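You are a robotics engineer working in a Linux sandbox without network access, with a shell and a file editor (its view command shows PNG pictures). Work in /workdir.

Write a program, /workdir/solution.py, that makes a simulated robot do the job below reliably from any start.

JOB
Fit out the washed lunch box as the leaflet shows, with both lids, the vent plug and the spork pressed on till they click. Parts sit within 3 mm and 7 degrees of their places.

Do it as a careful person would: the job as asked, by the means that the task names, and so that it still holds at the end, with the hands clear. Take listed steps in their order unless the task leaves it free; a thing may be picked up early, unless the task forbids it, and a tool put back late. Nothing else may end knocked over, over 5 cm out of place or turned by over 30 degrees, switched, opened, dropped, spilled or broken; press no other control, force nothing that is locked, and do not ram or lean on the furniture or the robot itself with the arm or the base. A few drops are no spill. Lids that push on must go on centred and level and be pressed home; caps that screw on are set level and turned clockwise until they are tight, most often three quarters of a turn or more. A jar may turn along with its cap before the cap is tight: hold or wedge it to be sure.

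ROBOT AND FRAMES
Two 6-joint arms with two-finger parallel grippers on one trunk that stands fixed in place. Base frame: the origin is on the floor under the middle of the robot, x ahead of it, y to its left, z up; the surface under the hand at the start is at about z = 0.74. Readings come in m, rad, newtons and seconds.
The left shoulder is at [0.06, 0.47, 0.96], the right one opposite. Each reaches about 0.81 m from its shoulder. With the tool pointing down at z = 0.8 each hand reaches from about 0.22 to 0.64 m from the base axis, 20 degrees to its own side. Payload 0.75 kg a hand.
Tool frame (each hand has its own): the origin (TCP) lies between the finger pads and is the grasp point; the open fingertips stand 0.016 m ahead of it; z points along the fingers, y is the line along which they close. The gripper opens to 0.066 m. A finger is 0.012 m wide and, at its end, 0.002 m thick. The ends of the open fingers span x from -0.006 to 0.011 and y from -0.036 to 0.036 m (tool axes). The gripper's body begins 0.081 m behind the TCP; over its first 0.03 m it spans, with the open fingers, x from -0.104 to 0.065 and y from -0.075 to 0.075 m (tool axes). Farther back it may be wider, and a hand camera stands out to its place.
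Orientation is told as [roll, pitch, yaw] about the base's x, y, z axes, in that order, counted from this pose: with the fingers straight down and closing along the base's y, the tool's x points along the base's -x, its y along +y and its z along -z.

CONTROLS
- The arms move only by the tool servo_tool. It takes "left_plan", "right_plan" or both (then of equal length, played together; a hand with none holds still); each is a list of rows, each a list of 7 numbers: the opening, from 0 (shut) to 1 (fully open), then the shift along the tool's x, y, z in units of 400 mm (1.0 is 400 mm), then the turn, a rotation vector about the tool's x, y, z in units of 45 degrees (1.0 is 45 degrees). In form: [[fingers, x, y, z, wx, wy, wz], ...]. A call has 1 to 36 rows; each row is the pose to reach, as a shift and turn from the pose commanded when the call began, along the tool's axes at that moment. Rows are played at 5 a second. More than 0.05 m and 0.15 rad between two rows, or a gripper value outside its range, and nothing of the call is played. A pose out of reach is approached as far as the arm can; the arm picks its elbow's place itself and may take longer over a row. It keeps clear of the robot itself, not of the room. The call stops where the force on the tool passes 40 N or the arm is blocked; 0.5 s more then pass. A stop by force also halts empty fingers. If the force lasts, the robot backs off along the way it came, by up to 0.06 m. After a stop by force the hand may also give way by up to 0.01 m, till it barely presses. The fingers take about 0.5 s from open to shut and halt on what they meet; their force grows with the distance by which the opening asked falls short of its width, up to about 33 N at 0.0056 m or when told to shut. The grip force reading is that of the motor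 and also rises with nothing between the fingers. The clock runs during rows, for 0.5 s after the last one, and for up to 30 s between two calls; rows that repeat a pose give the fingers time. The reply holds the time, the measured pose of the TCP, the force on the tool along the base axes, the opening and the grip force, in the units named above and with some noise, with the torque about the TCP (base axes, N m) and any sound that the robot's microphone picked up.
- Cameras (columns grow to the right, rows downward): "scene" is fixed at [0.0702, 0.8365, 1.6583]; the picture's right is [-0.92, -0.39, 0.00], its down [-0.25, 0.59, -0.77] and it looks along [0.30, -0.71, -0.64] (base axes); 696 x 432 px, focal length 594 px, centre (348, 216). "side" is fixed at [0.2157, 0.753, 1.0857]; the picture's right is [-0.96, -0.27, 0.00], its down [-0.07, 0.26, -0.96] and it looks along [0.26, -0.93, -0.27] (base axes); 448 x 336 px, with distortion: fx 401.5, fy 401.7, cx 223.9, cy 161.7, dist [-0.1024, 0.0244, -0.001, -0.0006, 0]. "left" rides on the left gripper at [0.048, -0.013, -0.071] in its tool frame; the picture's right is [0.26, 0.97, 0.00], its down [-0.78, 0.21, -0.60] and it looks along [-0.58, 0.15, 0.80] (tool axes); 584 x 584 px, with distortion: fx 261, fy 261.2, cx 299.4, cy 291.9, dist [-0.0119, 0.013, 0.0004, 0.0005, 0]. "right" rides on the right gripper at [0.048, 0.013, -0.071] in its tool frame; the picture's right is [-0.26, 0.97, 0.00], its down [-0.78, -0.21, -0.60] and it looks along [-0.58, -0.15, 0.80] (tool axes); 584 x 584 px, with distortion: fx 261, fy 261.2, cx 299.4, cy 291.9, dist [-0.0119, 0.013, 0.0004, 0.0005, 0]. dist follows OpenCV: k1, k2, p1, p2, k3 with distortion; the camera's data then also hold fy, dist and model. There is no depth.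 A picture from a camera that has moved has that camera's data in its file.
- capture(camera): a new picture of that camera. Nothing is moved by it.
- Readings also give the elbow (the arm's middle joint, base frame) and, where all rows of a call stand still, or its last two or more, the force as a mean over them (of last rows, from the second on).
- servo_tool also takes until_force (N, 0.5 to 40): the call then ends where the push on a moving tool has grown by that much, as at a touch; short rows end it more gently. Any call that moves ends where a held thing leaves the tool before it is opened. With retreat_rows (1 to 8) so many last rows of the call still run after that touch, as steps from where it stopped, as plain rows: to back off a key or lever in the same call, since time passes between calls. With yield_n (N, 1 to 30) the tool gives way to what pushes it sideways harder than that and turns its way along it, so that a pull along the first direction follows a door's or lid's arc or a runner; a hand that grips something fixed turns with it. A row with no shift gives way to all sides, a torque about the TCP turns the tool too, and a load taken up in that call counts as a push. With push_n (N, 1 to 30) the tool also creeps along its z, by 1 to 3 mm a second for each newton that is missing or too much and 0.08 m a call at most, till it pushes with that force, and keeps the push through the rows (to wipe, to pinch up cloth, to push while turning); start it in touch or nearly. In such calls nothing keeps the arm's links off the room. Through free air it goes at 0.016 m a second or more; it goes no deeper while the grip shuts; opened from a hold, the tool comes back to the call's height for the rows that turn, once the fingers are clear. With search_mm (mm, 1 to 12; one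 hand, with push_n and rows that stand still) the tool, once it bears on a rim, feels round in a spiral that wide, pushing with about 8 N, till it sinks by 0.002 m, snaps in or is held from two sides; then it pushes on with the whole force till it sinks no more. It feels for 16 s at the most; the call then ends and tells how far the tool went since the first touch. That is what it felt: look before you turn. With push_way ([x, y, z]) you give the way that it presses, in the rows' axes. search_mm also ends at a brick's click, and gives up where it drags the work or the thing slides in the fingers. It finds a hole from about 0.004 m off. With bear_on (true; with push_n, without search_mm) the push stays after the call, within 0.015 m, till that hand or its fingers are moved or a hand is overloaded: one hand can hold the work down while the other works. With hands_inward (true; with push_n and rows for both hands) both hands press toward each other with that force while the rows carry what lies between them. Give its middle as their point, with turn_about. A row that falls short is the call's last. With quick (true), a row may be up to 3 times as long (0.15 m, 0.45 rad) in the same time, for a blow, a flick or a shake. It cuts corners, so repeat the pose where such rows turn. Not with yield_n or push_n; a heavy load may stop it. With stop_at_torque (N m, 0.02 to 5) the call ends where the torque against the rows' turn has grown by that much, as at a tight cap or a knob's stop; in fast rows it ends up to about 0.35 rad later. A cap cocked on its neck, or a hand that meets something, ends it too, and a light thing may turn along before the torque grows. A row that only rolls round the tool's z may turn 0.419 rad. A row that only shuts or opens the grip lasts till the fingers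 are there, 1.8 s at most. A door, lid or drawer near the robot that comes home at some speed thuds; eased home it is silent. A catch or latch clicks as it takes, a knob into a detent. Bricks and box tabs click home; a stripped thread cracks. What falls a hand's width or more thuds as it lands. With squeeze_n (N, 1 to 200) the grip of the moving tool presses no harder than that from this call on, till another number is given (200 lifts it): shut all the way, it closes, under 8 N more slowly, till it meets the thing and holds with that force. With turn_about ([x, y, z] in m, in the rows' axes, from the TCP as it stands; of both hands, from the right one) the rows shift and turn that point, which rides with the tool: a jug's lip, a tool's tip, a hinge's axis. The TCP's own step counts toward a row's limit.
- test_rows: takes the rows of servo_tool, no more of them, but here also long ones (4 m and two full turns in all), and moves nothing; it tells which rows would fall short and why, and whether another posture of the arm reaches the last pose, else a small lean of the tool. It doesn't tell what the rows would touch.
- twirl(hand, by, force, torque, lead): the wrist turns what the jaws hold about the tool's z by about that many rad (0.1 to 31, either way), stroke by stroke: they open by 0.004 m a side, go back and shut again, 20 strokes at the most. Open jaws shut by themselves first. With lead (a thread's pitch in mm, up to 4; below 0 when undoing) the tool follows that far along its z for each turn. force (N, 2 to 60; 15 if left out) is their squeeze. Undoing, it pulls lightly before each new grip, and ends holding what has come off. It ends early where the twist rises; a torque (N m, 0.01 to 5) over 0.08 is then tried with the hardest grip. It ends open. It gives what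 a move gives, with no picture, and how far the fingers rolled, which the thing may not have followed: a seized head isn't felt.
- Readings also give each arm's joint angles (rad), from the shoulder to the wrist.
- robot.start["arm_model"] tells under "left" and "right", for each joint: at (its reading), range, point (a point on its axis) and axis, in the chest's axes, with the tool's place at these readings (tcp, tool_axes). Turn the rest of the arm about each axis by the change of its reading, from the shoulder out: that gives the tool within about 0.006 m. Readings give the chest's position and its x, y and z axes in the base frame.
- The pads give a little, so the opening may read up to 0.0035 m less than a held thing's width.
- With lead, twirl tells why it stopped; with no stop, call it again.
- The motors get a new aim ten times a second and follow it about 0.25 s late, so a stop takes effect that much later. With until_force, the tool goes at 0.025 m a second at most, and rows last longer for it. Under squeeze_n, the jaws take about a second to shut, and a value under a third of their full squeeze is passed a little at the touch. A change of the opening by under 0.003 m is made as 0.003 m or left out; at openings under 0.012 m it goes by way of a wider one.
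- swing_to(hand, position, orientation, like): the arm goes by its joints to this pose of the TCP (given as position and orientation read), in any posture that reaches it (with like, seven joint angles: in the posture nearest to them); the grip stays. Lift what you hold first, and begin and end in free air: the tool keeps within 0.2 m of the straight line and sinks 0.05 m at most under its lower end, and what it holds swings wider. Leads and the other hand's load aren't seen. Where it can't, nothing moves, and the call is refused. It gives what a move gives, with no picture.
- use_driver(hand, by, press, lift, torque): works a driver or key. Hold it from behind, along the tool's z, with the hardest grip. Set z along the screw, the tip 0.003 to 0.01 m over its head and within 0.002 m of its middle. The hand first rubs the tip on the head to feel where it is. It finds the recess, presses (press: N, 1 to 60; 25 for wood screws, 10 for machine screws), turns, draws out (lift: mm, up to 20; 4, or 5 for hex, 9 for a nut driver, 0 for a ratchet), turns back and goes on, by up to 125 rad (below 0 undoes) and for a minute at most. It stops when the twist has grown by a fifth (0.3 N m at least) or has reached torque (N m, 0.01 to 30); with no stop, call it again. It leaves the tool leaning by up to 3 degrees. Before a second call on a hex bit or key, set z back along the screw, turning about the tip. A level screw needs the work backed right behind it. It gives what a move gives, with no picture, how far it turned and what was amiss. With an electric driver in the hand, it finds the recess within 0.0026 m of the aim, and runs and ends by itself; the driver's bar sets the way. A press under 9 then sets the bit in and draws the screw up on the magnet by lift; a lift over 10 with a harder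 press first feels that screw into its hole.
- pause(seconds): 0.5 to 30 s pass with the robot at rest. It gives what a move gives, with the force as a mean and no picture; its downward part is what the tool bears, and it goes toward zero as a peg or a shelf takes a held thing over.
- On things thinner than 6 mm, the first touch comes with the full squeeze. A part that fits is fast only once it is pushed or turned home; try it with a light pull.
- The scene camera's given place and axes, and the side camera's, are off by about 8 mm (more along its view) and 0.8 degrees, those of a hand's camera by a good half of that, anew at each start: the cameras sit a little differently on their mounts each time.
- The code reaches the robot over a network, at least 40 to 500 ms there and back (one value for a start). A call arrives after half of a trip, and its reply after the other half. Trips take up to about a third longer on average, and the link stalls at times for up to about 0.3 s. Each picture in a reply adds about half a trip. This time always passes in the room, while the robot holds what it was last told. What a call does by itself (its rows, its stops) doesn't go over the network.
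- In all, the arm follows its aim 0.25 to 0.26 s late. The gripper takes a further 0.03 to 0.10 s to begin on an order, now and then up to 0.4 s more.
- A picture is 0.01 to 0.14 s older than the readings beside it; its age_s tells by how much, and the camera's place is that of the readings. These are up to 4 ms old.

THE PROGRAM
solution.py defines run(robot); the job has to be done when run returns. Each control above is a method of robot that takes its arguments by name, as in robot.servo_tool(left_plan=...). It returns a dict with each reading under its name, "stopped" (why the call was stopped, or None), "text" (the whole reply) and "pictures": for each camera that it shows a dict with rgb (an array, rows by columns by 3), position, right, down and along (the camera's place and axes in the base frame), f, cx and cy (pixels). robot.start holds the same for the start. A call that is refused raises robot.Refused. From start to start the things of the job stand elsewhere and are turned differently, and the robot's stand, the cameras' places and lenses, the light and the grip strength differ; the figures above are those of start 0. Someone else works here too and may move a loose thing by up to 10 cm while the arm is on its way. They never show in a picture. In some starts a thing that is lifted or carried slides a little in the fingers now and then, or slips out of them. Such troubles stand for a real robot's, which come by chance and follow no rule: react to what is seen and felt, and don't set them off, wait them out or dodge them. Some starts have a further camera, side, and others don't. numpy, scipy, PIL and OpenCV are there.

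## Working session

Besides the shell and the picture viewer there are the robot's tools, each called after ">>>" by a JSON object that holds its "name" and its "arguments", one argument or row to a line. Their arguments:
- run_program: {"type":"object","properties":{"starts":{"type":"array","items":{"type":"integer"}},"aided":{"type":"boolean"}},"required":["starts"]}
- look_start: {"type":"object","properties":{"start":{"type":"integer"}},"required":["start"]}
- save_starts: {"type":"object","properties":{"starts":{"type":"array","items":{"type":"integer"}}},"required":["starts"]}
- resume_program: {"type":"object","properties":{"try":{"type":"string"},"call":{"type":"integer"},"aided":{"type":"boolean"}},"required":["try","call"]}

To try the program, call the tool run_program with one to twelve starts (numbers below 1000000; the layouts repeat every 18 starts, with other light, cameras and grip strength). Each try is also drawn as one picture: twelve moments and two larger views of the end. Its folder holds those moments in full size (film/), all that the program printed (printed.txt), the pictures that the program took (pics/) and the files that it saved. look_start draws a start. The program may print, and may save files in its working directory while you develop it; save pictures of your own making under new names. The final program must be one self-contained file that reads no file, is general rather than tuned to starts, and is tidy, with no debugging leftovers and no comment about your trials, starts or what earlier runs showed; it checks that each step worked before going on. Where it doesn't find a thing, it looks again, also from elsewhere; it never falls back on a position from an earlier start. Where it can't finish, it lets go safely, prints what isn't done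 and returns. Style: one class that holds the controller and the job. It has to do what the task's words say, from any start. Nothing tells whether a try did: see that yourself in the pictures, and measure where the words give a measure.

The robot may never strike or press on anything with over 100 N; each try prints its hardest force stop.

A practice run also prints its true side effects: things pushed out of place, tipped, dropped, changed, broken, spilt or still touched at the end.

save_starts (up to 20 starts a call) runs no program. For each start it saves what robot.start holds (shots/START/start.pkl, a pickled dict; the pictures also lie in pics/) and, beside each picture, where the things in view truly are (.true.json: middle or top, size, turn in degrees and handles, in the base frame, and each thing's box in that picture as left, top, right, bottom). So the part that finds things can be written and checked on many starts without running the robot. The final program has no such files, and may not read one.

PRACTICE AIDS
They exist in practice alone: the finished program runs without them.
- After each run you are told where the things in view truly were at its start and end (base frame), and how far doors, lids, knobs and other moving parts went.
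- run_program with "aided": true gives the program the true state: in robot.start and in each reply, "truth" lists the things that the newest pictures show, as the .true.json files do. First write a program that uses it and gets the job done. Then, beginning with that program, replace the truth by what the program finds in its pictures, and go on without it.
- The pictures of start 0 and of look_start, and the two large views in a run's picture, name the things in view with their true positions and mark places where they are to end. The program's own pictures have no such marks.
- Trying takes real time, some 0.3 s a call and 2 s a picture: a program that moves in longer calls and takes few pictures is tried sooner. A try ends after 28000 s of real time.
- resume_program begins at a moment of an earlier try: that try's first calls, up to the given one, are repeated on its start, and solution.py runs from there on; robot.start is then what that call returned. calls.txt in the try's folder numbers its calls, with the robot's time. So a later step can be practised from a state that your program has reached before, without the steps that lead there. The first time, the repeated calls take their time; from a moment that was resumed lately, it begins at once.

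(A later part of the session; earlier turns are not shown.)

```bash
cd /workdir; cat src/c_core.py
```

```text
class LunchBoxJob:
    def __init__(self, robot):
        self.robot = robot
        self.reading = robot.start
        self.arms = {hand: self.new_arm(hand) for hand in HANDS}
        self.where = {}             # last known poses of the loose things
        self.lying = {}             # how they rest: their poses over a level frame on the table
        self.fitted = {}            # poses of the fitted parts in the box
        self.handled = set()        # things that have been in the fingers, and so may have fallen
        self.handling = dict(HANDLING)
        self.sightings = []         # poses of the box in the hand cameras, for the calibration
        self.snaps = 0              # clicks heard so far
        self.clicked = set()        # parts that were heard to click home
        self.done = []              # parts that were seen to sit in their places
        self.mapped, self.maps = None, {}       # the picture last searched for colours, and its colour maps
        self.leaflet = self.table_edge = self.rack_home = None

    def note(self, *words):  #dev
        print(f"[{len(self.robot.calls)}]", *(np.round(w / (ROW6 if len(w) == 6 else MM), 1) if isinstance(w, np.ndarray) else round(w, 2) if isinstance(w, float) else w for w in words))  #dev

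    def new_arm(self, hand):
        """Errors are 6 joint offsets, a shift of the shoulder and 6 of the camera's mount."""
        pose = self.read_pose(hand)
        return SimpleNamespace(
            aim=joints_of(hand, pose), adrift=True, goal=pose, opening=self.reading[hand + "_width"],
            held=None, grip=None, source=None, in_view=0,
            mount=inv(pose) @ self.picture_pose(self.robot.start["pictures"][hand]),
            cast=np.ones(3, np.float32), errors=np.zeros(15), mount_seen=np.zeros(6), mount_weight=np.diag(1 / MOUNT_SPREAD))

    # ------------------------------------------------------------ readings and true poses

    def read_pose(self, hand):
        roll, pitch, yaw = self.reading[hand + "_orientation"]
        return frame(about(2, yaw) @ about(1, pitch) @ about(0, roll) @ DOWN, self.reading[hand + "_position"])

    @staticmethod
    def picture_pose(picture):
        u, _, v = np.linalg.svd(np.stack([picture["right"], picture["down"], picture["along"]], 1))
        return frame(u @ v, picture["position"])

    def true_pose(self, hand, joints, errors=None):
        errors = self.arms[hand].errors if errors is None else errors
        return frame(position=errors[6:9]) @ tool_pose(hand, joints + errors[:6])

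    def joints_for(self, hand, pose):
        """The joint readings at which the tool truly has this pose."""
        errors = self.arms[hand].errors
        return joints_of(hand, frame(position=-errors[6:9]) @ pose) - errors[:6]

    def joints(self, hand):
        return joints_of(hand, self.read_pose(hand))

    def tool(self, hand):
        return self.true_pose(hand, self.joints(hand))

    def camera(self, view):
        arm = self.arms[view.hand]
        return self.true_pose(view.hand, view.joints) @ arm.mount @ nudge(arm.errors[9:])

    def slack(self, hand, pose):
        """How far the joints stay from their limits; negative out of reach."""
        joints = self.joints_for(hand, pose)
        return np.minimum(joints - JOINT_LOW, JOINT_HIGH - joints).min(-1)

    # ------------------------------------------------------------ motion

    def play(self, hand, path, opening=None, **options):
        """Command a list of joint positions; tells whether it ran to its end."""
        arm = self.arms[hand]
        arm.opening = arm.opening if opening is None else opening
        for first in range(0, len(path), 36):
            batch = np.array(path[first:first + 36])
            rows = [[min(arm.opening / FULL_OPENING, 1.0), *(step_of(step) / ROW_UNITS).tolist()]
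                    for step in inv(tool_pose(hand, arm.aim)) @ tool_pose(hand, batch)]
            self.reading = self.robot.servo_tool(**{hand + "_plan": rows}, **options)
            self.snaps += self.reading["text"].count("snap")
            if "heard" in self.reading["text"]: self.note(self.reading["text"][self.reading["text"].index("heard"):])  #dev
            arm.aim = batch[-1]
            if self.reading["stopped"]:
                self.note("STOPPED", self.reading["stopped"])  #dev
                for each in HANDS:
                    self.lose_aim(each)
                if arm.held and "left the tool" in self.reading["stopped"]:
                    raise RuntimeError(f"the {arm.held} slipped out of the fingers")
                return False
            if "out of reach" in self.reading["text"]:
                self.note("SHORT")  #dev
                self.lose_aim(hand)
                return False
        return True

    def lose_aim(self, hand):
        """After a stop of either hand, or a row that fell short, the commanded pose can only be guessed."""
        arm, now = self.arms[hand], self.joints(hand)
        arm.aim, arm.goal, arm.adrift = now - self.lag(hand, now, 0), self.tool(hand), True

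    def anchor(self, hand):
        """Make sure of the commanded pose by an absolute move to it."""
        aim = tool_pose(hand, self.arms[hand].aim)
        tilt = aim[:3, :3] @ DOWN
        orientation = [np.arctan2(tilt[2, 1], tilt[2, 2]), -np.arcsin(tilt[2, 0]), yaw_of(tilt)]
        self.reading = self.robot.swing_to(hand=hand, position=aim[:3, 3].tolist(),
                                           orientation=[float(angle) for angle in orientation])
        self.arms[hand].adrift = False

    def follow(self, hand, waypoints, stride=0.04, **options):
        """Go through joint positions in rows that are short enough, and come to rest."""
        path = [self.arms[hand].aim]
        for waypoint in waypoints:
            line = tool_pose(hand, np.linspace(path[-1], waypoint, 9))
            steps = np.array([step_of(step) for step in inv(line[:-1]) @ line[1:]])
            rows = 8 * max(norm(steps[:, :3], axis=1).max() / stride, norm(steps[:, 3:], axis=1).max() / 0.135)
            path += list(np.linspace(path[-1], waypoint, int(rows) + 2)[1:])
        return self.play(hand, path[1:] + path[-1:], **options)

    @staticmethod
    def lag(hand, joints, direction):
        """How far the joints trail their aims when they move this way; most where they lift the arm."""
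        lever = norm(tool_pose(hand, joints)[:2, 3] - SHOULDER[hand][:2])
        return (np.array([0, 0.003 + 0.035 * lever, 0.008, 0, 0.002, 0])
                - np.sign(direction) * np.array([0.002, 0.005 + 0.019 * lever, 0.005, 0.002, 0.002, 0.002]))

    def move(self, hand, *goals):
        """Go by the joints through free air."""
        arm, waypoints = self.arms[hand], []
        last = self.joints(hand)
        lag = np.clip(last - arm.aim, self.lag(hand, last, 1), self.lag(hand, last, -1))
        for goal in goals:
            joints = self.joints_for(hand, goal)
            lag = lag + ramp(abs(joints - last), 0.002, 0.008) * (self.lag(hand, joints, joints - last) - lag)
            waypoints.append(joints - lag)
            last = joints
        arm.goal = goals[-1]
        if not self.follow(hand, waypoints) or norm(self.miss(hand)[:3]) > 0.045:
            self.lose_aim(hand)
            raise RuntimeError(f"the {hand} arm was held up on its way")
        if arm.adrift:
            self.anchor(hand)

    def rise(self, hand, height, steer=0):
        """Go straight up or down from where the tool is, taking up the joints' play first."""
        arm, now, tool = self.arms[hand], self.joints(hand), self.tool(hand)
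        heights = np.linspace(0, height, 2 + int(abs(height) / 0.012))
        path = self.joints_for(hand, np.array([raised(tool, each) for each in heights]))
        way = np.sign(path[-1] - path[0]) * (abs(path[-1] - path[0]) > 0.002)
        play = way * np.maximum(way * (now - self.lag(hand, now, way) - arm.aim) - 0.002, 0)
        return self.follow(hand, arm.aim + steer + play + path[int(abs(play).max() < 0.005):] - path[0])

    def relax(self, hand):
        """Stop pushing, and stay."""
        arm, now = self.arms[hand], self.joints(hand)
        arm.goal = self.tool(hand)
        self.follow(hand, [now - self.lag(hand, now, 0)])

    def working_point(self, hand):
        """The middle of the held thing's underside, or else of the fingertips, in the tool frame."""
        arm = self.arms[hand]
        return inv(arm.grip)[:3, 3] if arm.held else PAD

    def miss(self, hand):
        """Shift of the working point and turn that would bring the tool to its goal, in base axes."""
        goal, tool = self.arms[hand].goal, self.tool(hand)
        return np.r_[(goal - tool)[:3] @ np.r_[self.working_point(hand), 1], turn_of(goal[:3, :3] @ tool[:3, :3].T)]

    def steering(self, hand):
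        """The step of the waist and the wrist, which have little play, that brings the tool over its goal."""
        weights = 1 / np.array([0.2 * MM, 0.2 * MM, np.inf, 0.8 * DEG, 0.8 * DEG, 0.2 * DEG])
        slopes = weights[:, None] * jacobian(hand, self.joints(hand), self.working_point(hand))
        miss = self.miss(hand)
        step = np.linalg.solve(slopes.T @ slopes + np.diag(CORRECTION ** -2), slopes.T @ (weights * miss))
        return np.clip(step, -0.025, 0.025) * (0.6 + 0.4 * ramp(norm(miss[:2]), 1.5 * MM, 4 * MM))

    def lower(self, hand, goal, tolerance, stride=0.015):
        """Come down onto a goal from straight above, steering on the way; false if the tool is held up."""
        arm, resting, behind = self.arms[hand], False, 0.0
        arm.goal, free = goal, min(self.reading[hand + "_wrist_force"][2], 3)
        for _ in range(40):
            miss = self.miss(hand)
            height, off = -miss[2], max(norm(miss[:2]), 0.1 * abs(miss[5])) / tolerance
            if height > 0.002 and off < 1.3 + height / 0.006:
                step = min(stride, max(height - 0.006, 0.003), height - 0.0005)
                if not self.rise(hand, -step, self.steering(hand)):
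                    return False
                short, force = step - height - self.miss(hand)[2], self.reading[hand + "_wrist_force"][2]
                resting, behind = False, max(0.0, 0.8 * behind + short)
                self.note("    down", self.miss(hand), self.reading[hand + "_wrist_force"])  #dev
                if behind > 0.008 or (behind > 0.0025 and force > free + 4):
                    return False
                free = force if behind < 0.001 else free
            elif off > 1:
                now, step = self.joints(hand), self.steering(hand)
                step[1:3] = 0 if resting else (now - self.lag(hand, now, 0) - arm.aim)[1:3]
                self.follow(hand, [arm.aim + step])
                resting, tolerance = True, 1.08 * tolerance
            else:
                break
        self.note("  lowered", _, self.miss(hand))  #dev
        return True

    def approach(self, hand, goal, tolerance, stride=0.015):
        """Get over a goal through free air, and come down onto it."""
        self.arms[hand].goal = goal
        miss = self.miss(hand)
        if norm(miss[:2]) > 0.005 or norm(miss[3:]) > 2.5 * DEG or miss[2] > 0.003:
            self.move(hand, self.within_reach(hand, raised(goal, max(0.01, -miss[2]))))
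        return self.lower(hand, goal, tolerance, stride)

    def set_opening(self, hand, opening, **options):
        self.play(hand, [self.arms[hand].aim] * 2, opening, **options)
        return self.reading[hand + "_width"]

    # ------------------------------------------------------------ pictures

    def look(self, hand):
        """A white-balanced picture of the hand's camera, with the fingers masked."""
        picture = self.robot.capture(camera=hand)["pictures"][hand]
        return self.view_of(hand, picture, self.reading[hand + "_width"])  #dev

    def view_of(self, hand, picture, opening):  #dev
        opening = self.reading[hand + "_width"]
        image = picture["rgb"].astype(np.float32)
        grey = image[::4, ::4].reshape(-1, 3)
        grey = grey[(np.ptp(grey, axis=1) < 0.25 * grey.max(1)) & (grey.min(1) > 40) & (grey.max(1) < 230)]
        if len(grey) > 2500:
            self.arms[hand].cast = np.median(grey / grey.mean(1, keepdims=True), 0)
        image = cv2.GaussianBlur(image / self.arms[hand].cast, (0, 0), 0.7)
        view = SimpleNamespace(
            hand=hand, image=image, hsv=cv2.cvtColor(image, cv2.COLOR_RGB2HSV), opening=opening,
            joints=self.joints(hand),
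            focal=np.array([picture["f"], picture.get("fy", picture["f"])]),
            centre=np.array([picture["cx"], picture["cy"]]) - 0.5, distortion=picture.get("dist", np.zeros(5)))
        self.mask_fingers(view)
        return view

    def mask_fingers(self, view):
        arm = self.arms[view.hand]
        seen_from = inv(arm.mount @ nudge(arm.errors[9:]))
        fingers = [apply(seen_from, finger(view.opening, side, part))
                   for side in (-1, 1) for part in ("end", "shank", "root")]
        view.fingers = cv2.dilate(self.paint(view, fingers), np.ones((7, 7), np.uint8))

    @staticmethod
    def project(view, points):
        """Pixels of points in the camera's frame."""
        x, y = np.moveaxis(points[..., :2] / np.maximum(points[..., 2:], 0.004), -1, 0)
        k1, k2, p1, p2, k3 = view.distortion
        square = np.minimum(x * x + y * y, 3)
        radial = 1 + square * (k1 + square * (k2 + square * k3))
        return view.centre + view.focal * np.stack([x * radial + 2 * p1 * x * y + p2 * (square + 2 * x * x),
                                                    y * radial + 2 * p2 * x * y + p1 * (square + 2 * y * y)], -1)

    def ground(self, view, pixels, height):
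        """Where the rays of these pixels meet a level plane."""
        camera = self.camera(view)
        rays = np.c_[(pixels - view.centre) / view.focal, np.ones(len(pixels))]
        for _ in range(2):
            rays[:, :2] += (pixels - self.project(view, rays)) / view.focal
        rays = rays @ camera[:3, :3].T
        return camera[:3, 3] + rays * ((height - camera[2, 3]) / np.minimum(rays[:, 2:], -0.05))

    def paint(self, view, lumps):
        """Mask of convex point sets in the camera's frame."""
        mask = np.zeros(view.image.shape[:2], np.uint8)
        for points in lumps:
            corners = np.round(8 * self.project(view, points)).astype(np.int32)
            cv2.fillConvexPoly(mask, cv2.convexHull(corners), 1, shift=3)
        return mask

    @staticmethod
    def sample(image, pixels):
        pixels = pixels.astype(np.float32).reshape(len(pixels), -1, 2)
        return cv2.remap(image, pixels, None, cv2.INTER_LINEAR, borderMode=cv2.BORDER_REPLICATE)

    def colour_map(self, view, colour, lenient=False):
        """How well each pixel has this colour, from 0 to 1; lenient takes in shaded and blurred pixels."""
        if view is not self.mapped:
            self.mapped, self.maps = view, {}
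        if (colour, lenient) not in self.maps:
            hue, saturation, value = cv2.split(view.hsv)
            if colour == "white":
                around = cv2.morphologyEx(value, cv2.MORPH_OPEN, np.ones((13, 13), np.uint8))
                match = ramp(saturation, 0.33, 0.23) * (1 if lenient else ramp(value / (around + 5), 1.1, 1.4))
            else:
                middle, tolerance, pale, full = COLOURS[colour]
                more, less = (12, 0.7) if lenient else (0, 1)
                match = (ramp(abs((hue - middle + 180) % 360 - 180) - more, 1.3 * tolerance, 0.7 * tolerance)
                         * ramp(saturation, less * pale, less * full) * ramp(saturation * value, 4, 9))
            self.maps[colour, lenient] = match.astype(np.float32)
        return self.maps[colour, lenient]

    # ------------------------------------------------------------ fitting shapes to pictures

    def outline(self, view, points, seen_from):
        """Points every few pixels along a convex piece's outline, their pixels and outward normals."""
        local = apply(seen_from, points)
        hull = cv2.convexHull(np.float32(1000 * local[:, :2] / np.maximum(local[:, 2:], 0.004)), returnPoints=False)
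        corners = points[np.r_[hull[:, 0], hull[0]]]
        length = norm(np.diff(np.clip(self.project(view, apply(seen_from, corners)), -600, 1200), axis=0), axis=1)
        marks = np.r_[0, np.cumsum(length)]
        along = np.arange(1.5, marks[-1], 3.0)
        index = np.searchsorted(marks, along) - 1
        edge = corners[index + 1] - corners[index]
        spots = corners[index] + edge * ((along - marks[index]) / length[index])[:, None]
        pixels = self.project(view, apply(seen_from, spots))
        tangent = self.project(view, apply(seen_from, spots + 0.01 * edge)) - pixels
        normals = tangent[:, ::-1] * (1, -1) / (norm(tangent, axis=1, keepdims=True) + 1e-12)
        inside = ((pixels > 5) & (pixels < np.array(view.image.shape[1::-1]) - 6)).all(1)
        inside &= apply(seen_from, spots)[:, 2] > 0.01
        return spots[inside], pixels[inside], normals[inside]

    def scene(self):
        """Poses of all things, the held ones too."""
        held = {arm.held: self.tool(hand) @ inv(arm.grip) for hand, arm in self.arms.items() if arm.held}
        things = {**self.where, **held}
        return {**things, **{name: things["box"] @ pose for name, pose in self.fitted.items()}}

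    @staticmethod
    def hidden(eye, points, scene):
        """Which points lie behind a solid; a solid does not hide its own surface."""
        behind = np.zeros(len(points), bool)
        for name, pose in scene.items():
            low, high = SHAPES[name].opaque[:, None, 0] - MM, SHAPES[name].opaque[:, None, 1] + MM
            start, ends = apply(inv(pose), eye[None]), apply(inv(pose), points)
            near, far = (low - start) / (ends - start + 1e-12), (high - start) / (ends - start + 1e-12)
            enters, leaves = np.minimum(near, far).max(-1), np.maximum(near, far).min(-1)
            behind |= ((enters < leaves) & (leaves > 0) & (leaves < 1)).any(0)
        return behind

    def find_edges(self, view, pixels, normals, colour, reach):
        """How far along each normal the colour ends, to a fraction of a pixel; nan where it does not."""
        steps = np.arange(-reach - 3, reach + 3.1, 0.5)
        line = pixels[:, None] + normals[:, None] * steps[:, None]
        profile, offsets, rows = self.sample(view.image, line), steps[6:-6], np.arange(len(pixels))
        closeness = np.exp(-0.5 * (offsets / reach) ** 2)

        def drop(values):
            return values[:, 4:-8] - values[:, 8:-4]

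        if colour in COLOURS:
            match = sum(self.sample(self.colour_map(view, colour, lenient), line) for lenient in (False, True))
            score, least = (match[:, 1:-11] + match[:, 3:-9] - match[:, 9:-3] - match[:, 11:-1]) / 2, 0.35
            best = np.argmax(score * closeness, 1)
            contrast = profile[rows, best + 1] - profile[rows, best + 11]
            slope = drop(np.einsum("nkc,nc->nk", profile, contrast - contrast.mean(1, keepdims=True)))
        else:
            shade = profile.mean(-1) + 15
            slope, least = -drop(shade) / shade[:, 6:-6], 0.06
            if colour == "white":
                slope = np.max([-slope, 0.6 * slope, -drop(self.sample(view.hsv[..., 1].copy(), line))], 0)
            elif colour == "tint":
                slope, least = drop(profile @ (-1, 0.5, 0.5) / shade), 0.012
            score, best = slope, np.argmax(slope * closeness, 1)
        peak = np.argmax(np.where(abs(offsets - offsets[best, None]) < 1.6, slope, -np.inf), 1)
        peak = np.clip(peak, 1, len(offsets) - 2)
        before, top, after = (slope[rows, peak + k] for k in (-1, 0, 1))
        offset = offsets[peak] + 0.5 * np.clip(0.5 * (before - after) / np.minimum(before - 2 * top + after, -1e-9), -1, 1)
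        return np.where(score[rows, best] > least, offset, np.nan)

    def match(self, view, pieces, pose, reach, scene):
        """Visible outline points of the pieces, the edges found for them, their normals and pieces.
        A thing of the scene that has no pose is the one that is being fitted; it can hide its own holes."""
        camera = self.camera(view)
        seen_from, found = inv(camera) @ pose, [np.zeros((0, 8))]
        lumps = [apply(seen_from, piece.points) for piece in pieces if not piece.hole]
        body = self.paint(view, lumps).astype(np.float32)
        for number, piece in enumerate(pieces):
            spots, pixels, normals = self.outline(view, piece.points, seen_from)
            if not piece.colour or not len(spots):
                continue
            screens = {name: pose if own is None else own for name, own in scene.items() if own is not None or piece.hole}
            clear = ~self.hidden(camera[:3, 3], apply(pose, spots), screens)
            if piece.colour != "dark":
                clear &= self.sample(view.fingers, pixels)[:, 0] == 0
            if not piece.hole:
                clear &= self.sample(body, pixels + 2.5 * normals)[:, 0] < 0.5
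            spots, pixels, normals = spots[clear], pixels[clear], normals[clear] * (-1 if piece.hole else 1)
            if len(spots):
                edges = pixels + normals * self.find_edges(view, pixels, normals, piece.colour, reach)[:, None]
                found.append(np.c_[spots, edges, normals, np.full(len(spots), number)])
        return np.split(np.vstack(found), [3, 5, 7], axis=1)

    def fit_pieces(self, view, pieces, pose, spread, scene, pivot=None, reaches=(8, 4, 2.5, 2.5)):
        """Refine a pose on the picture's edges. Spread is how far it may be off along and about the
        pivot's axes; a seventh unknown is how far the colour bleeds over the outline. Support is the
        share of the visible outline that agrees with the result."""
        pivot = flatten(pose) if pivot is None else pivot
        seen_from, inner = inv(self.camera(view)) @ pivot, inv(pivot) @ pose
        step, spread = np.zeros(7), np.r_[spread, BLEEDING]
        for reach in reaches:
            spots, edges, normals, numbers = self.match(view, pieces, pivot @ nudge(step[:6]) @ inner, reach, scene)
            for _ in range(4):
                steps = step + 1e-6 * np.eye(8, 7, -1)
                trials = np.array([seen_from @ nudge(each[:6]) @ inner for each in steps])
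                misses = ((self.project(view, apply(trials, spots)) - edges) * normals).sum(-1) + steps[:, 6:]
                miss, slopes = np.nan_to_num(misses[0], nan=99), np.nan_to_num(misses[1:] - misses[0]) / 1e-6
                weight = 1 / (1 + (miss / max(0.7, reach / 3)) ** 2) ** 2
                weight /= 0.25 * max(1, weight.sum() / 60)
                information = slopes * weight @ slopes.T + np.diag(spread ** -2)
                step = step - np.linalg.solve(information, slopes @ (weight * miss) + step / spread ** 2)
                step[6] = np.clip(step[6], -2.5 * BLEEDING, 2.5 * BLEEDING)
        count, covariance = int((abs(miss) < 1.1).sum()), inv(information)[:6, :6]
        fit = SimpleNamespace(pose=pivot @ nudge(step[:6]) @ inner, covariance=covariance,
                              doubt=np.sqrt(np.diag(covariance)), count=count, support=count / (len(miss) + 2))
        fit.merit = count * fit.support - 0.25 * np.sum((step / spread) ** 2)
        vars(fit).update(step=step[:6], agrees=abs(miss) < 1.1, numbers=numbers[:, 0], edges=edges, bleed=step[6])  #dev
        return fit

    def fit(self, view, name, pose, spread=STANDING, **options):
        """Fit a thing's shape; the ring in the box is not to be seen once the pot stands in it."""
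        pieces = SHAPES[name].pieces[:1 if name == "box" and self.fitted else None]
        return self.fit_pieces(view, pieces, pose, spread, {**self.scene(), name: None}, **options)

    def slide_over(self, view, name, pose, radius):
        """Shift a thing's silhouette over the picture; returns the best score and pose."""
        seen_from, pieces = inv(self.camera(view)) @ pose, SHAPES[name].pieces
        colour = pieces[0].colour
        lumps = [apply(seen_from, piece.points) for piece in pieces if not piece.hole and piece.colour == colour]
        body = self.paint(view, lumps)
        x, y, width, height = cv2.boundingRect(cv2.dilate(body, np.ones((9, 9), np.uint8)))
        if body.sum() < 30:
            return 0, pose
        holes = [apply(seen_from, piece.points) for piece in pieces if piece.hole]
        body = (body & ~self.paint(view, holes))[y:y + height, x:x + width]
        template = (1.7 * body - 0.7 * cv2.dilate(body, np.ones((7, 7), np.uint8))).astype(np.float32)
        centre = pieces[0].points.mean(0, keepdims=True)
        middle = apply(seen_from, centre)
        pad = int(np.clip(radius * view.focal[0] / max(middle[0, 2], 0.03), 3, 80))
        evidence = np.pad((2 * ramp(self.colour_map(view, colour), 0.1, 0.6) - 1) * (1 - view.fingers), pad)
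        scores = cv2.matchTemplate(evidence[y:y + height + 2 * pad, x:x + width + 2 * pad], template, cv2.TM_CCORR)
        _, score, _, corner = cv2.minMaxLoc(scores)
        pixel = self.project(view, middle)
        start, end = self.ground(view, np.vstack([pixel, pixel + np.array(corner) - pad]), apply(pose, centre)[0, 2])
        return score / abs(template).sum(), frame(position=end - start) @ pose

    def search(self, view, name, pose, radius, yaws=(0,), spread=STANDING):
        """Fit a thing that may be off by this radius and by these turns."""
        guesses = [self.slide_over(view, name, pose @ frame(about(2, yaw)), radius) for yaw in yaws]
        best = self.slide_over(view, name, max(guesses, key=lambda guess: guess[0])[1], radius / 3)[1]
        return max((self.fit(view, name, guess, spread) for guess in (pose, best)), key=lambda fit: fit.merit)

    # ------------------------------------------------------------ calibration

    def calibrate_camera(self, views):
        """Tell where the camera sits on its mount from the outlines of the open fingers."""
        arm, opening = self.arms[views[0].hand], views[0].opening
        view = SimpleNamespace(**{**vars(views[0]), "image": np.mean([view.image for view in views], 0)})
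        ends = [lump("dark", finger(opening, side, "end")) for side in (-1, 1)]
        shanks = [lump(None, finger(opening, side, "shank")) for side in (-1, 1)]
        seen_from, camera = inv(arm.mount), self.camera(view)
        spots, _, normals = map(np.vstack, zip(*(self.outline(view, end.points, seen_from) for end in ends)))
        spots, normals = spots[spots[:, 2] > -0.018][::2], normals[spots[:, 2] > -0.018][::2]
        shifts = np.mgrid[-8:9, -8:9, -18:19:2].reshape(3, -1).T * MM
        pixels, shade = self.project(view, apply(seen_from, spots) - shifts[:, None]), view.image.mean(-1)
        contrast = self.sample(shade, pixels + 2.5 * normals) - self.sample(shade, pixels - 2.5 * normals)
        tool = camera @ frame(position=-shifts[np.clip(contrast, -20, 20).mean(1).argmax()]) @ seen_from
        fit = self.fit_pieces(view, ends + shanks, tool, MOUNT_SPREAD, {}, pivot=camera, reaches=(4, 3, 2.5))
        if fit.support > 0.55:
            arm.mount_weight = np.linalg.cholesky(inv(fit.covariance + np.diag(MOUNT_FLOOR ** 2))).T
            arm.mount_seen = arm.errors[9:] = step_of(seen_from @ inv(fit.pose) @ camera)
        for view in views:
            self.mask_fingers(view)

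    def note_box(self, view, fit):
        """Keep a good sighting of the box on the table for the calibration."""
        if fit.support > 0.6 and fit.count > 80:
            self.sightings.append(SimpleNamespace(
                hand=view.hand, joints=view.joints, box=inv(self.camera(view)) @ fit.pose,
                doubt=np.hypot(2 * fit.doubt, SIGHTING_FLOOR)))

    def calibrate(self):
        """Find the arms' errors: in every sighting the box stands level on the table, and from one
        sighting to the next it stays where it is, unless somebody has moved it."""
        seen = self.sightings
        if not seen:
            return
        joints, boxes, doubt = (np.array([getattr(s, key) for s in seen]) for key in ("joints", "box", "doubt"))
        link_doubt = np.hypot(doubt[1:], doubt[:-1])[:, [0, 1, 5]]

        def misses(scaled):
            poses, priors = np.zeros_like(boxes), []
            for hand, errors in zip(HANDS, scaled.reshape(2, -1) * ERROR_SPREAD):
                arm, own = self.arms[hand], np.array([s.hand == hand for s in seen])
                poses[own] = self.true_pose(hand, joints[own], errors) @ arm.mount @ nudge(errors[9:]) @ boxes[own]
                priors += [errors[:9] / ERROR_SPREAD[:9], arm.mount_weight @ (errors[9:] - arm.mount_seen)]
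            unlevel = np.c_[poses[:, 2, 3] - TABLE, poses[:, 2, 1], poses[:, 2, 0]] / doubt[:, 2:5]
            moves = inv(poses[:-1]) @ poses[1:]
            moved = np.c_[moves[:, :2, 3], np.sin(2 * yaw_of(moves)) / 2] / link_doubt
            data = np.vstack([unlevel, moved])
            size = norm(data, axis=1, keepdims=True) / softness + 1e-9
            return np.concatenate([(data * np.sqrt(np.log1p(size ** 2)) / size).ravel()] + priors)

        scaled = np.concatenate([self.arms[hand].errors / ERROR_SPREAD for hand in HANDS])
        for softness in (10, 2):
            scaled = least_squares(misses, scaled, max_nfev=12).x
        for hand, errors in zip(HANDS, scaled.reshape(2, -1) * ERROR_SPREAD):
            self.arms[hand].errors = errors
```

```bash
cd /workdir; cat src/d_survey.py
```

```text
    # ------------------------------------------------------------ finding things

    def patches(self, view, name, height):
        """Where the patches of a thing's colour and size would lie at this height, the largest first."""
        piece = SHAPES[name].pieces[0]
        mask = np.uint8(self.colour_map(view, piece.colour) > 0.5) & (1 - view.fingers)
        _, _, stats, middles = cv2.connectedComponentsWithStats(
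            cv2.morphologyEx(mask, cv2.MORPH_CLOSE, np.ones((3, 3), np.uint8)))
        spots = self.ground(view, middles, height)
        scale = view.focal[0] / norm(spots - self.camera(view)[:3, 3], axis=1)
        extent = stats[:, 2:4].max(1) / scale / norm(np.ptp(piece.points, axis=0))
        likely = ((extent > 0.3) & (extent < 1.7) & (stats[:, 4] > 25)
                  & (spots[:, :2] > WORKSPACE[0]).all(1) & (spots[:, :2] < WORKSPACE[1]).all(1))
        return spots[sorted(np.flatnonzero(likely[1:]) + 1, key=lambda k: -stats[k, 4])[:6]]

    def discover(self, view, name, spread=STANDING):
        """The best fit of an upright thing anywhere in the picture, or None."""
        model, found = SHAPES[name], []
        middle = model.pieces[0].points.mean(0)
        for foot in (self.fitted[name][2, 3],) if name in self.fitted else FEET.get(name, (0,)):
            for x, y, _ in self.patches(view, name, TABLE + foot + middle[2]):
                for flip in (0, np.pi) if model.symmetry == 360 else (0,):
                    pose = level(x, y, TABLE + foot, flip) @ frame(position=-middle * (1, 1, 0))
                    yaws = np.arange(-90, 90, 10) * DEG if model.symmetry else (0,)
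                    fit = self.search(view, name, pose, 0.01 + 0.25 * model.size.max(), yaws, spread)
                    if self.credible(name, fit) and self.stands_free(view, name, fit.pose):
                        fit.upright = flatten(fit.pose, TABLE + foot)
                        found.append(fit)
        return max(found, key=lambda fit: fit.merit, default=None)

    @staticmethod
    def credible(name, fit):
        return fit.support > 0.55 and fit.count >= (40 if SHAPES[name].size.max() > 0.1 else 12)

    def stands_free(self, view, name, pose):
        """Rules out the leaflet's pictures, and the box's ring in place of the pot."""
        if self.leaflet is not None:
            sight = apply(inv(self.leaflet), np.linspace(self.camera(view)[:3, 3], pose[:3, 3], 40))
            if ((sight[:, 0] > LEAFLET_SLOPE * sight[:, 2]) & (abs(sight[:, 1]) < LEAFLET_WIDTH / 2 + 0.015)).any():
                return False
        return name != "pot" or "box" not in self.where or (
            abs(apply(inv(self.where["box"]), pose[None, :3, 3])[0, :2]) > (0.095, 0.06)).any()

    def find_step(self, views, near, far, length):
        """The middle of a straight line across the table, between near and far, behind which it gets brighter."""
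        x, y = np.arange(near, far, 0.002), np.arange(-0.5, 0.45, 0.01)
        points = np.stack(np.broadcast_arrays(x[:, None], y, TABLE), -1)
        shades = []
        for view in views:
            pixels = self.project(view, apply(inv(self.camera(view)), points))
            shade = np.log(self.sample(view.hsv[..., 2].copy(), pixels) + 5)
            unseen = ((pixels < 0) | (pixels > view.image.shape[1::-1])).any(-1) | (self.sample(view.fingers, pixels) > 0)
            shade[unseen] = np.nan
            shades.append(np.clip(shade[4:] - shade[:-4], -0.6, 0.6))
        rise = np.float32(np.nansum(shades, 0) / np.maximum(np.isfinite(shades).sum(0), 1))
        yaws = np.arange(-20, 20.1, 0.5) * DEG
        rows = np.arange(len(rise))[:, None, None] - np.tan(yaws)[:, None] * y / 0.002
        lines = self.sample(rise, np.stack(np.broadcast_arrays(np.arange(len(y)), rows), -1)).reshape(rows.shape)
        scores = np.maximum(lines - 0.15, 0) @ (abs(y[:, None] - y) < length / 2)
        row, turned, middle = np.unravel_index(scores.argmax(), scores.shape)
        return level(x[row + 2] - np.tan(yaws[turned]) * y[middle], y[middle], TABLE, yaws[turned])

    def viewpoint(self, hand, target, distance, roll=0.0, lean=0.0):
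        """A pose from which the camera has the target above the fingers in its picture."""
        toward = np.arctan2(*(target - SHOULDER[hand])[1::-1])
        rolls, leans = np.mgrid[-150:151:15, -10:61:5].reshape(2, -1) * DEG
        poses = (frame(pointing(toward + rolls, leans, toward), target)
                 @ frame(position=(0.14 * distance - 0.048, 0, 0.071 - distance)))
        cost = abs(leans - lean) + 0.4 * abs(rolls - roll) + 30 * np.maximum(0, SAFE_HEIGHT - 0.04 - poses[:, 2, 3])
        cost += 10 * (self.slack(hand, poses) < 0.02) + 10 * (self.gap_to_leaflet(poses) < 0.02)
        return poses[cost.argmin()]

    def gap_to_leaflet(self, poses):
        if self.leaflet is None:
            return np.ones(poses.shape[:-2])
        points = apply(inv(self.leaflet) @ poses, GRIPPER_BODY)
        return np.maximum(LEAFLET_SLOPE * points[..., 2] - points[..., 0],
                          abs(points[..., 1]) - LEAFLET_WIDTH / 2 - 0.015).min(-1)

    def look_at(self, hand, target, distance, **options):
        self.travel(hand, self.viewpoint(hand, np.asarray(target), distance, **options))
        return self.look(hand)

    def make_way(self, hand):
        """Park the other hand."""
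        other = HANDS[hand == "left"]
        if norm(self.arms[other].goal[:3, 3] - PARKED[other][:3, 3]) > 0.02:
            self.transfer(other, PARKED[other])

    def travel(self, hand, goal):
        self.make_way(hand)
        self.transfer(hand, goal)

    def transfer(self, hand, goal):
        """Go to a pose over the top of everything."""
        start = self.arms[hand].goal
        poses = [raised(pose, SAFE_HEIGHT - pose[2, 3]) for pose in (start, goal) if pose[2, 3] < SAFE_HEIGHT - 0.005]
        self.move(hand, *(self.within_reach(hand, pose) for pose in poses + [goal]))

    def within_reach(self, hand, pose):
        """The pose, drawn toward the shoulder or pushed away from it as far as the joints demand."""
        inward = (SHOULDER[hand] - pose[:3, 3]) * (1, 1, 0)
        shares = np.outer(np.linspace(0, 0.25, 51), (1, -1)).ravel()
        poses = frame(position=np.outer(shares, inward)) @ pose
        return poses[np.argmax(self.slack(hand, poses) > 0)]

    @staticmethod
    def nearer_hand(spot):
        return min(HANDS, key=lambda hand: norm(spot - SHOULDER[hand]))

    def overview(self, hand, roll=0, lean=15):
        """Pictures of the hand's half of the table."""
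        side = np.sign(SHOULDER[hand][1])
        for x, y, own_roll in ((0.35, 0.32, 30), (0.54, 0.3, 15), (0.54, 0.06, 30), (0.35, 0.06, 45)):
            yield self.look_at(hand, (x, side * y, TABLE), 0.36, roll=side * (own_roll + roll) * DEG, lean=lean * DEG)

    def sweep(self, spot=None):
        """Pictures of a spot, and then of the whole table from ever other sides."""
        if spot is not None:
            for roll in (0, 100, -100):
                yield self.look_at(self.nearer_hand(spot), spot, 0.3, roll=roll * DEG)
        for roll, lean in ((0, 15), (-120, 0), (100, 30)):
            for hand in HANDS:
                yield from self.overview(hand, roll, lean)

    def survey(self):
        """Calibrate both arms on the box, and find everything on the table."""
        views = []
        for hand in HANDS:
            self.transfer(hand, PARKED[hand])
            self.set_opening(hand, FULL_OPENING)
        for hand in HANDS[::-1]:
            views += self.overview(hand)
            self.calibrate_camera(views[-4:])
        for view in views:
            self.sight_box(view)
        if "box" not in self.where and not any(self.sight_box(view) for view in self.sweep()):
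            raise RuntimeError("the box is not to be found")
        close = []
        for hand in HANDS:
            for roll, lean, distance in CALIBRATION_VIEWS:
                close.append(self.look_at(hand, self.where["box"][:3, 3] + (0, 0, 0.03), distance,
                                          roll=roll * DEG, lean=lean * DEG))
                self.sight_box(close[-1])
        self.table_edge = self.find_step(views + close, 0.1, 0.34, 0.75)
        self.leaflet = self.find_step(views + close, 0.56, 0.82, LEAFLET_WIDTH)
        for name in (*SEATS, "rack"):
            fits = [fit for fit in (self.discover(view, name) for view in views) if fit]
            if fits:
                self.lay(name, max(fits, key=lambda fit: fit.merit).upright)
        for name in SEATS:
            if name not in self.where:
                self.locate(name)

    def record(self, name, pose):
        """Note where a thing was found; a fitted one tells where the box is."""
        if name in self.fitted:
            self.where["box"] = pose @ inv(self.fitted[name])
        else:
            self.where[name] = pose

    def lay(self, name, pose):
        """Note where a thing is, and that this is how it rests."""
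        self.lying[name] = inv(flatten(pose, TABLE)) @ pose
        self.record(name, pose)
        if name in RIGHTING:
            self.handling[name] = (RIGHTING if lean_of(pose) > 25 * DEG else HANDLING)[name]

    def has_fallen(self, name):
        return self.handling[name] is RIGHTING.get(name)

    def at_rest(self, name):
        """A thing's last known place, at the height and with the tilt at which it rests."""
        lying = self.fitted[name] if name in self.fitted else self.lying.get(name, np.eye(4))
        return flatten(self.scene()[name] @ inv(lying), TABLE) @ lying

    def sight_box(self, view):
        fit = self.search(view, "box", self.where["box"], 0.04, spread=LOOSE) if "box" in self.where else None
        if fit:
            flipped = self.fit(view, "box", fit.pose @ frame(about(2, np.pi)), LOOSE, reaches=(3, 2.5))
            fit = flipped if flipped.count > fit.count + 8 else fit
        if not fit or not self.credible("box", fit):
            fit = self.discover(view, "box", LOOSE)
        if fit:
            seen = inv(self.camera(view)) @ fit.pose
            self.note_box(view, fit)
            self.calibrate()
            self.where["box"] = flatten(self.camera(view) @ seen, TABLE)
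        return fit is not None

    def inspect(self, name):
        """Look at a thing from close by, and tell its ends apart."""
        target = self.scene()[name][:3, 3]
        view = self.look_at(self.nearer_hand(target), target + (0, 0, 0.02),
                            0.1 + 0.55 * max(SHAPES[name].size.max(), 0.09))
        fit = self.discover(view, name) if len(FEET.get(name, ())) > 1 else None
        if fit:
            self.lay(name, fit.upright)
        if not self.track(view, name, 0.03):
            return False
        if name in SEATS and name not in self.fitted:
            self.turned_round(view, name)
        return True

    def triangulate(self, views, name, spot):
        """Where the rays through the patches of a thing's colour near this spot meet, or None."""
        across, eyes = [], []
        for view in views:
            spots, eye = self.patches(view, name, spot[2]), self.camera(view)[:3, 3]
            for near in spots[norm(spots - spot, axis=1) < 0.07][:1]:
                across.append(np.eye(3) - np.outer(near - eye, near - eye) / norm(near - eye) ** 2)
                eyes.append(across[-1] @ eye)
        return np.linalg.solve(sum(across), sum(eyes)) if len(eyes) > 1 else None

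    def settled(self, name, pose):
        """A measured pose, made exact where the part rests squarely, and how far it was off what it rests on."""
        model = SHAPES[name]
        middle = frame(position=model.pieces[0].points.mean(0))
        if not model.symmetry:
            pose = pose @ frame(about(2, -np.arctan2(pose[2, 0], pose[2, 1])))
        tipped = frame(about(0, np.round(np.arctan2(pose[2, 1], pose[2, 2]) * 2 / np.pi) * np.pi / 2))
        carrier = pose @ middle @ inv(tipped)
        if lean_of(carrier) < (3.5 if model.symmetry else 14) * DEG:
            pose = flatten(carrier) @ tipped @ inv(middle)
        tops = [TABLE]
        for other, place in self.others(name).items():
            spot = (inv(place) @ carrier)[:2, 3]
            tops += [place[2, 3] + high[2] for low, high in SHAPES[other].solids
                     if (low[:2] < spot).all() and (spot < high[:2]).all()]
        lowest = min(apply(pose, piece.points)[:, 2].min() for piece in model.pieces)
        gap = min(lowest - np.array(tops), key=abs)
        return raised(pose, -gap) if gap < (3 if model.symmetry else 7) * MM else pose, abs(gap)

    def low_viewpoint(self, hand, name, spot):
        """A pose with room round it from which the camera sees a spot as much from the side as may be."""
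        tools, opening, scene = frame(position=spot) @ LOW_VIEWS, self.arms[hand].opening, self.others(name)
        cost = self.access(hand, tools, LIFT, opening, scene) + 100 * LOW_VIEWS[:, 2, 3]
        cost[self.clearance(tools, opening, scene) < 0.015] = np.inf
        return tools[cost.argmin()] if np.isfinite(cost.min()) else self.viewpoint(hand, spot, 0.18, lean=30 * DEG)

    def study(self, name, spot):
        """Look from three sides how a part lies that may have fallen over; tells whether it is there."""
        hand = self.nearer_hand(spot)
        aside = np.cross(spot - SHOULDER[hand], (0, 0, 1))
        views = [self.look_at(hand, spot + shift * aside / norm(aside), 0.18) for shift in (-0.08, 0.08)]
        self.travel(hand, self.low_viewpoint(hand, name, spot))
        views.append(self.look(hand))
        return self.judge(name, spot, views)  #dev

    def judge(self, name, spot, views):  #dev
        centre = self.triangulate(views, name, spot)
        if centre is None:
            return False
        middle = frame(position=SHAPES[name].pieces[0].points.mean(0))
        tilts = np.arange(0, 360 if SHAPES[name].symmetry == 360 else 181, 30) * DEG
        guesses = frame(about(2, np.arange(0, 360, 15) * DEG) @ about(0, tilts)[:, None], centre) @ inv(middle)
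        scores = sum(np.array([[self.slide_over(view, name, guess, 0.006)[0] for guess in row] for row in guesses])
                     for view in views)
        poses, fits = guesses[np.arange(len(tilts)), scores.argmax(1)], []
        for angle, reaches in ((10, (8, 4, 2.5)), (4, (4, 2.5)), (1.5, (3, 2.5))):
            spread = np.r_[2 * MM, 2 * MM, 0.04 * SHAPES[name].size.max(), np.full(3, angle * DEG)]
            for view in views:
                poses = [self.slide_over(view, name, pose, 0.005)[1] for pose in poses]
                fits.append([self.fit(view, name, pose, spread, pivot=flatten(pose @ middle), reaches=reaches)
                             for pose in poses])
                poses = [fit.pose for fit in fits[-1]]
        last = np.array(fits[-len(views):]).T
        rests, gaps = zip(*(self.settled(name, pose) for pose in poses))
        merits = [sum(fit.merit for fit in each) * (1 - 15 * min(gap, 0.01)) for each, gap in zip(last, gaps)]
        best = np.argmax(merits)
        self.verdicts = [(round(m), round(lean_of(p) / DEG), round(lean_of(r) / DEG), round(g / MM), [round(f.support, 2) for f in each]) for m, p, r, each, g in sorted(zip(merits, poses, rests, last, gaps), key=lambda e: -e[0])]  #dev
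        self.note("study", name, centre, self.verdicts[:4])  #dev
        if sum(self.credible(name, fit) for fit in last[best]) < 2:
            return False
        self.lay(name, rests[best])
        return self.has_fallen(name) or self.inspect(name)

    def locate(self, name):
        """Make sure where a thing is; search for it if it is not where it was last seen."""
        last, wary = self.scene().get(name), name in RIGHTING and name in self.handled
        if last is not None and not wary and self.inspect(name):
            return
        studied = []
        for view in self.sweep(None if last is None else last[:3, 3]):
            fit = None if wary else self.discover(view, name)
            if fit:
                self.lay(name, fit.upright)
                if self.inspect(name):
                    return
            for spot in self.patches(view, name, TABLE + 0.015) if wary else ():
                if self.stands_free(view, name, frame(position=spot)) and all(norm(spot - old) > 0.02 for old in studied):
                    studied.append(spot)
                    if self.study(name, spot):
                        return
        self.handled.add(name)
        raise RuntimeError(f"the {name} is not to be found")
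```

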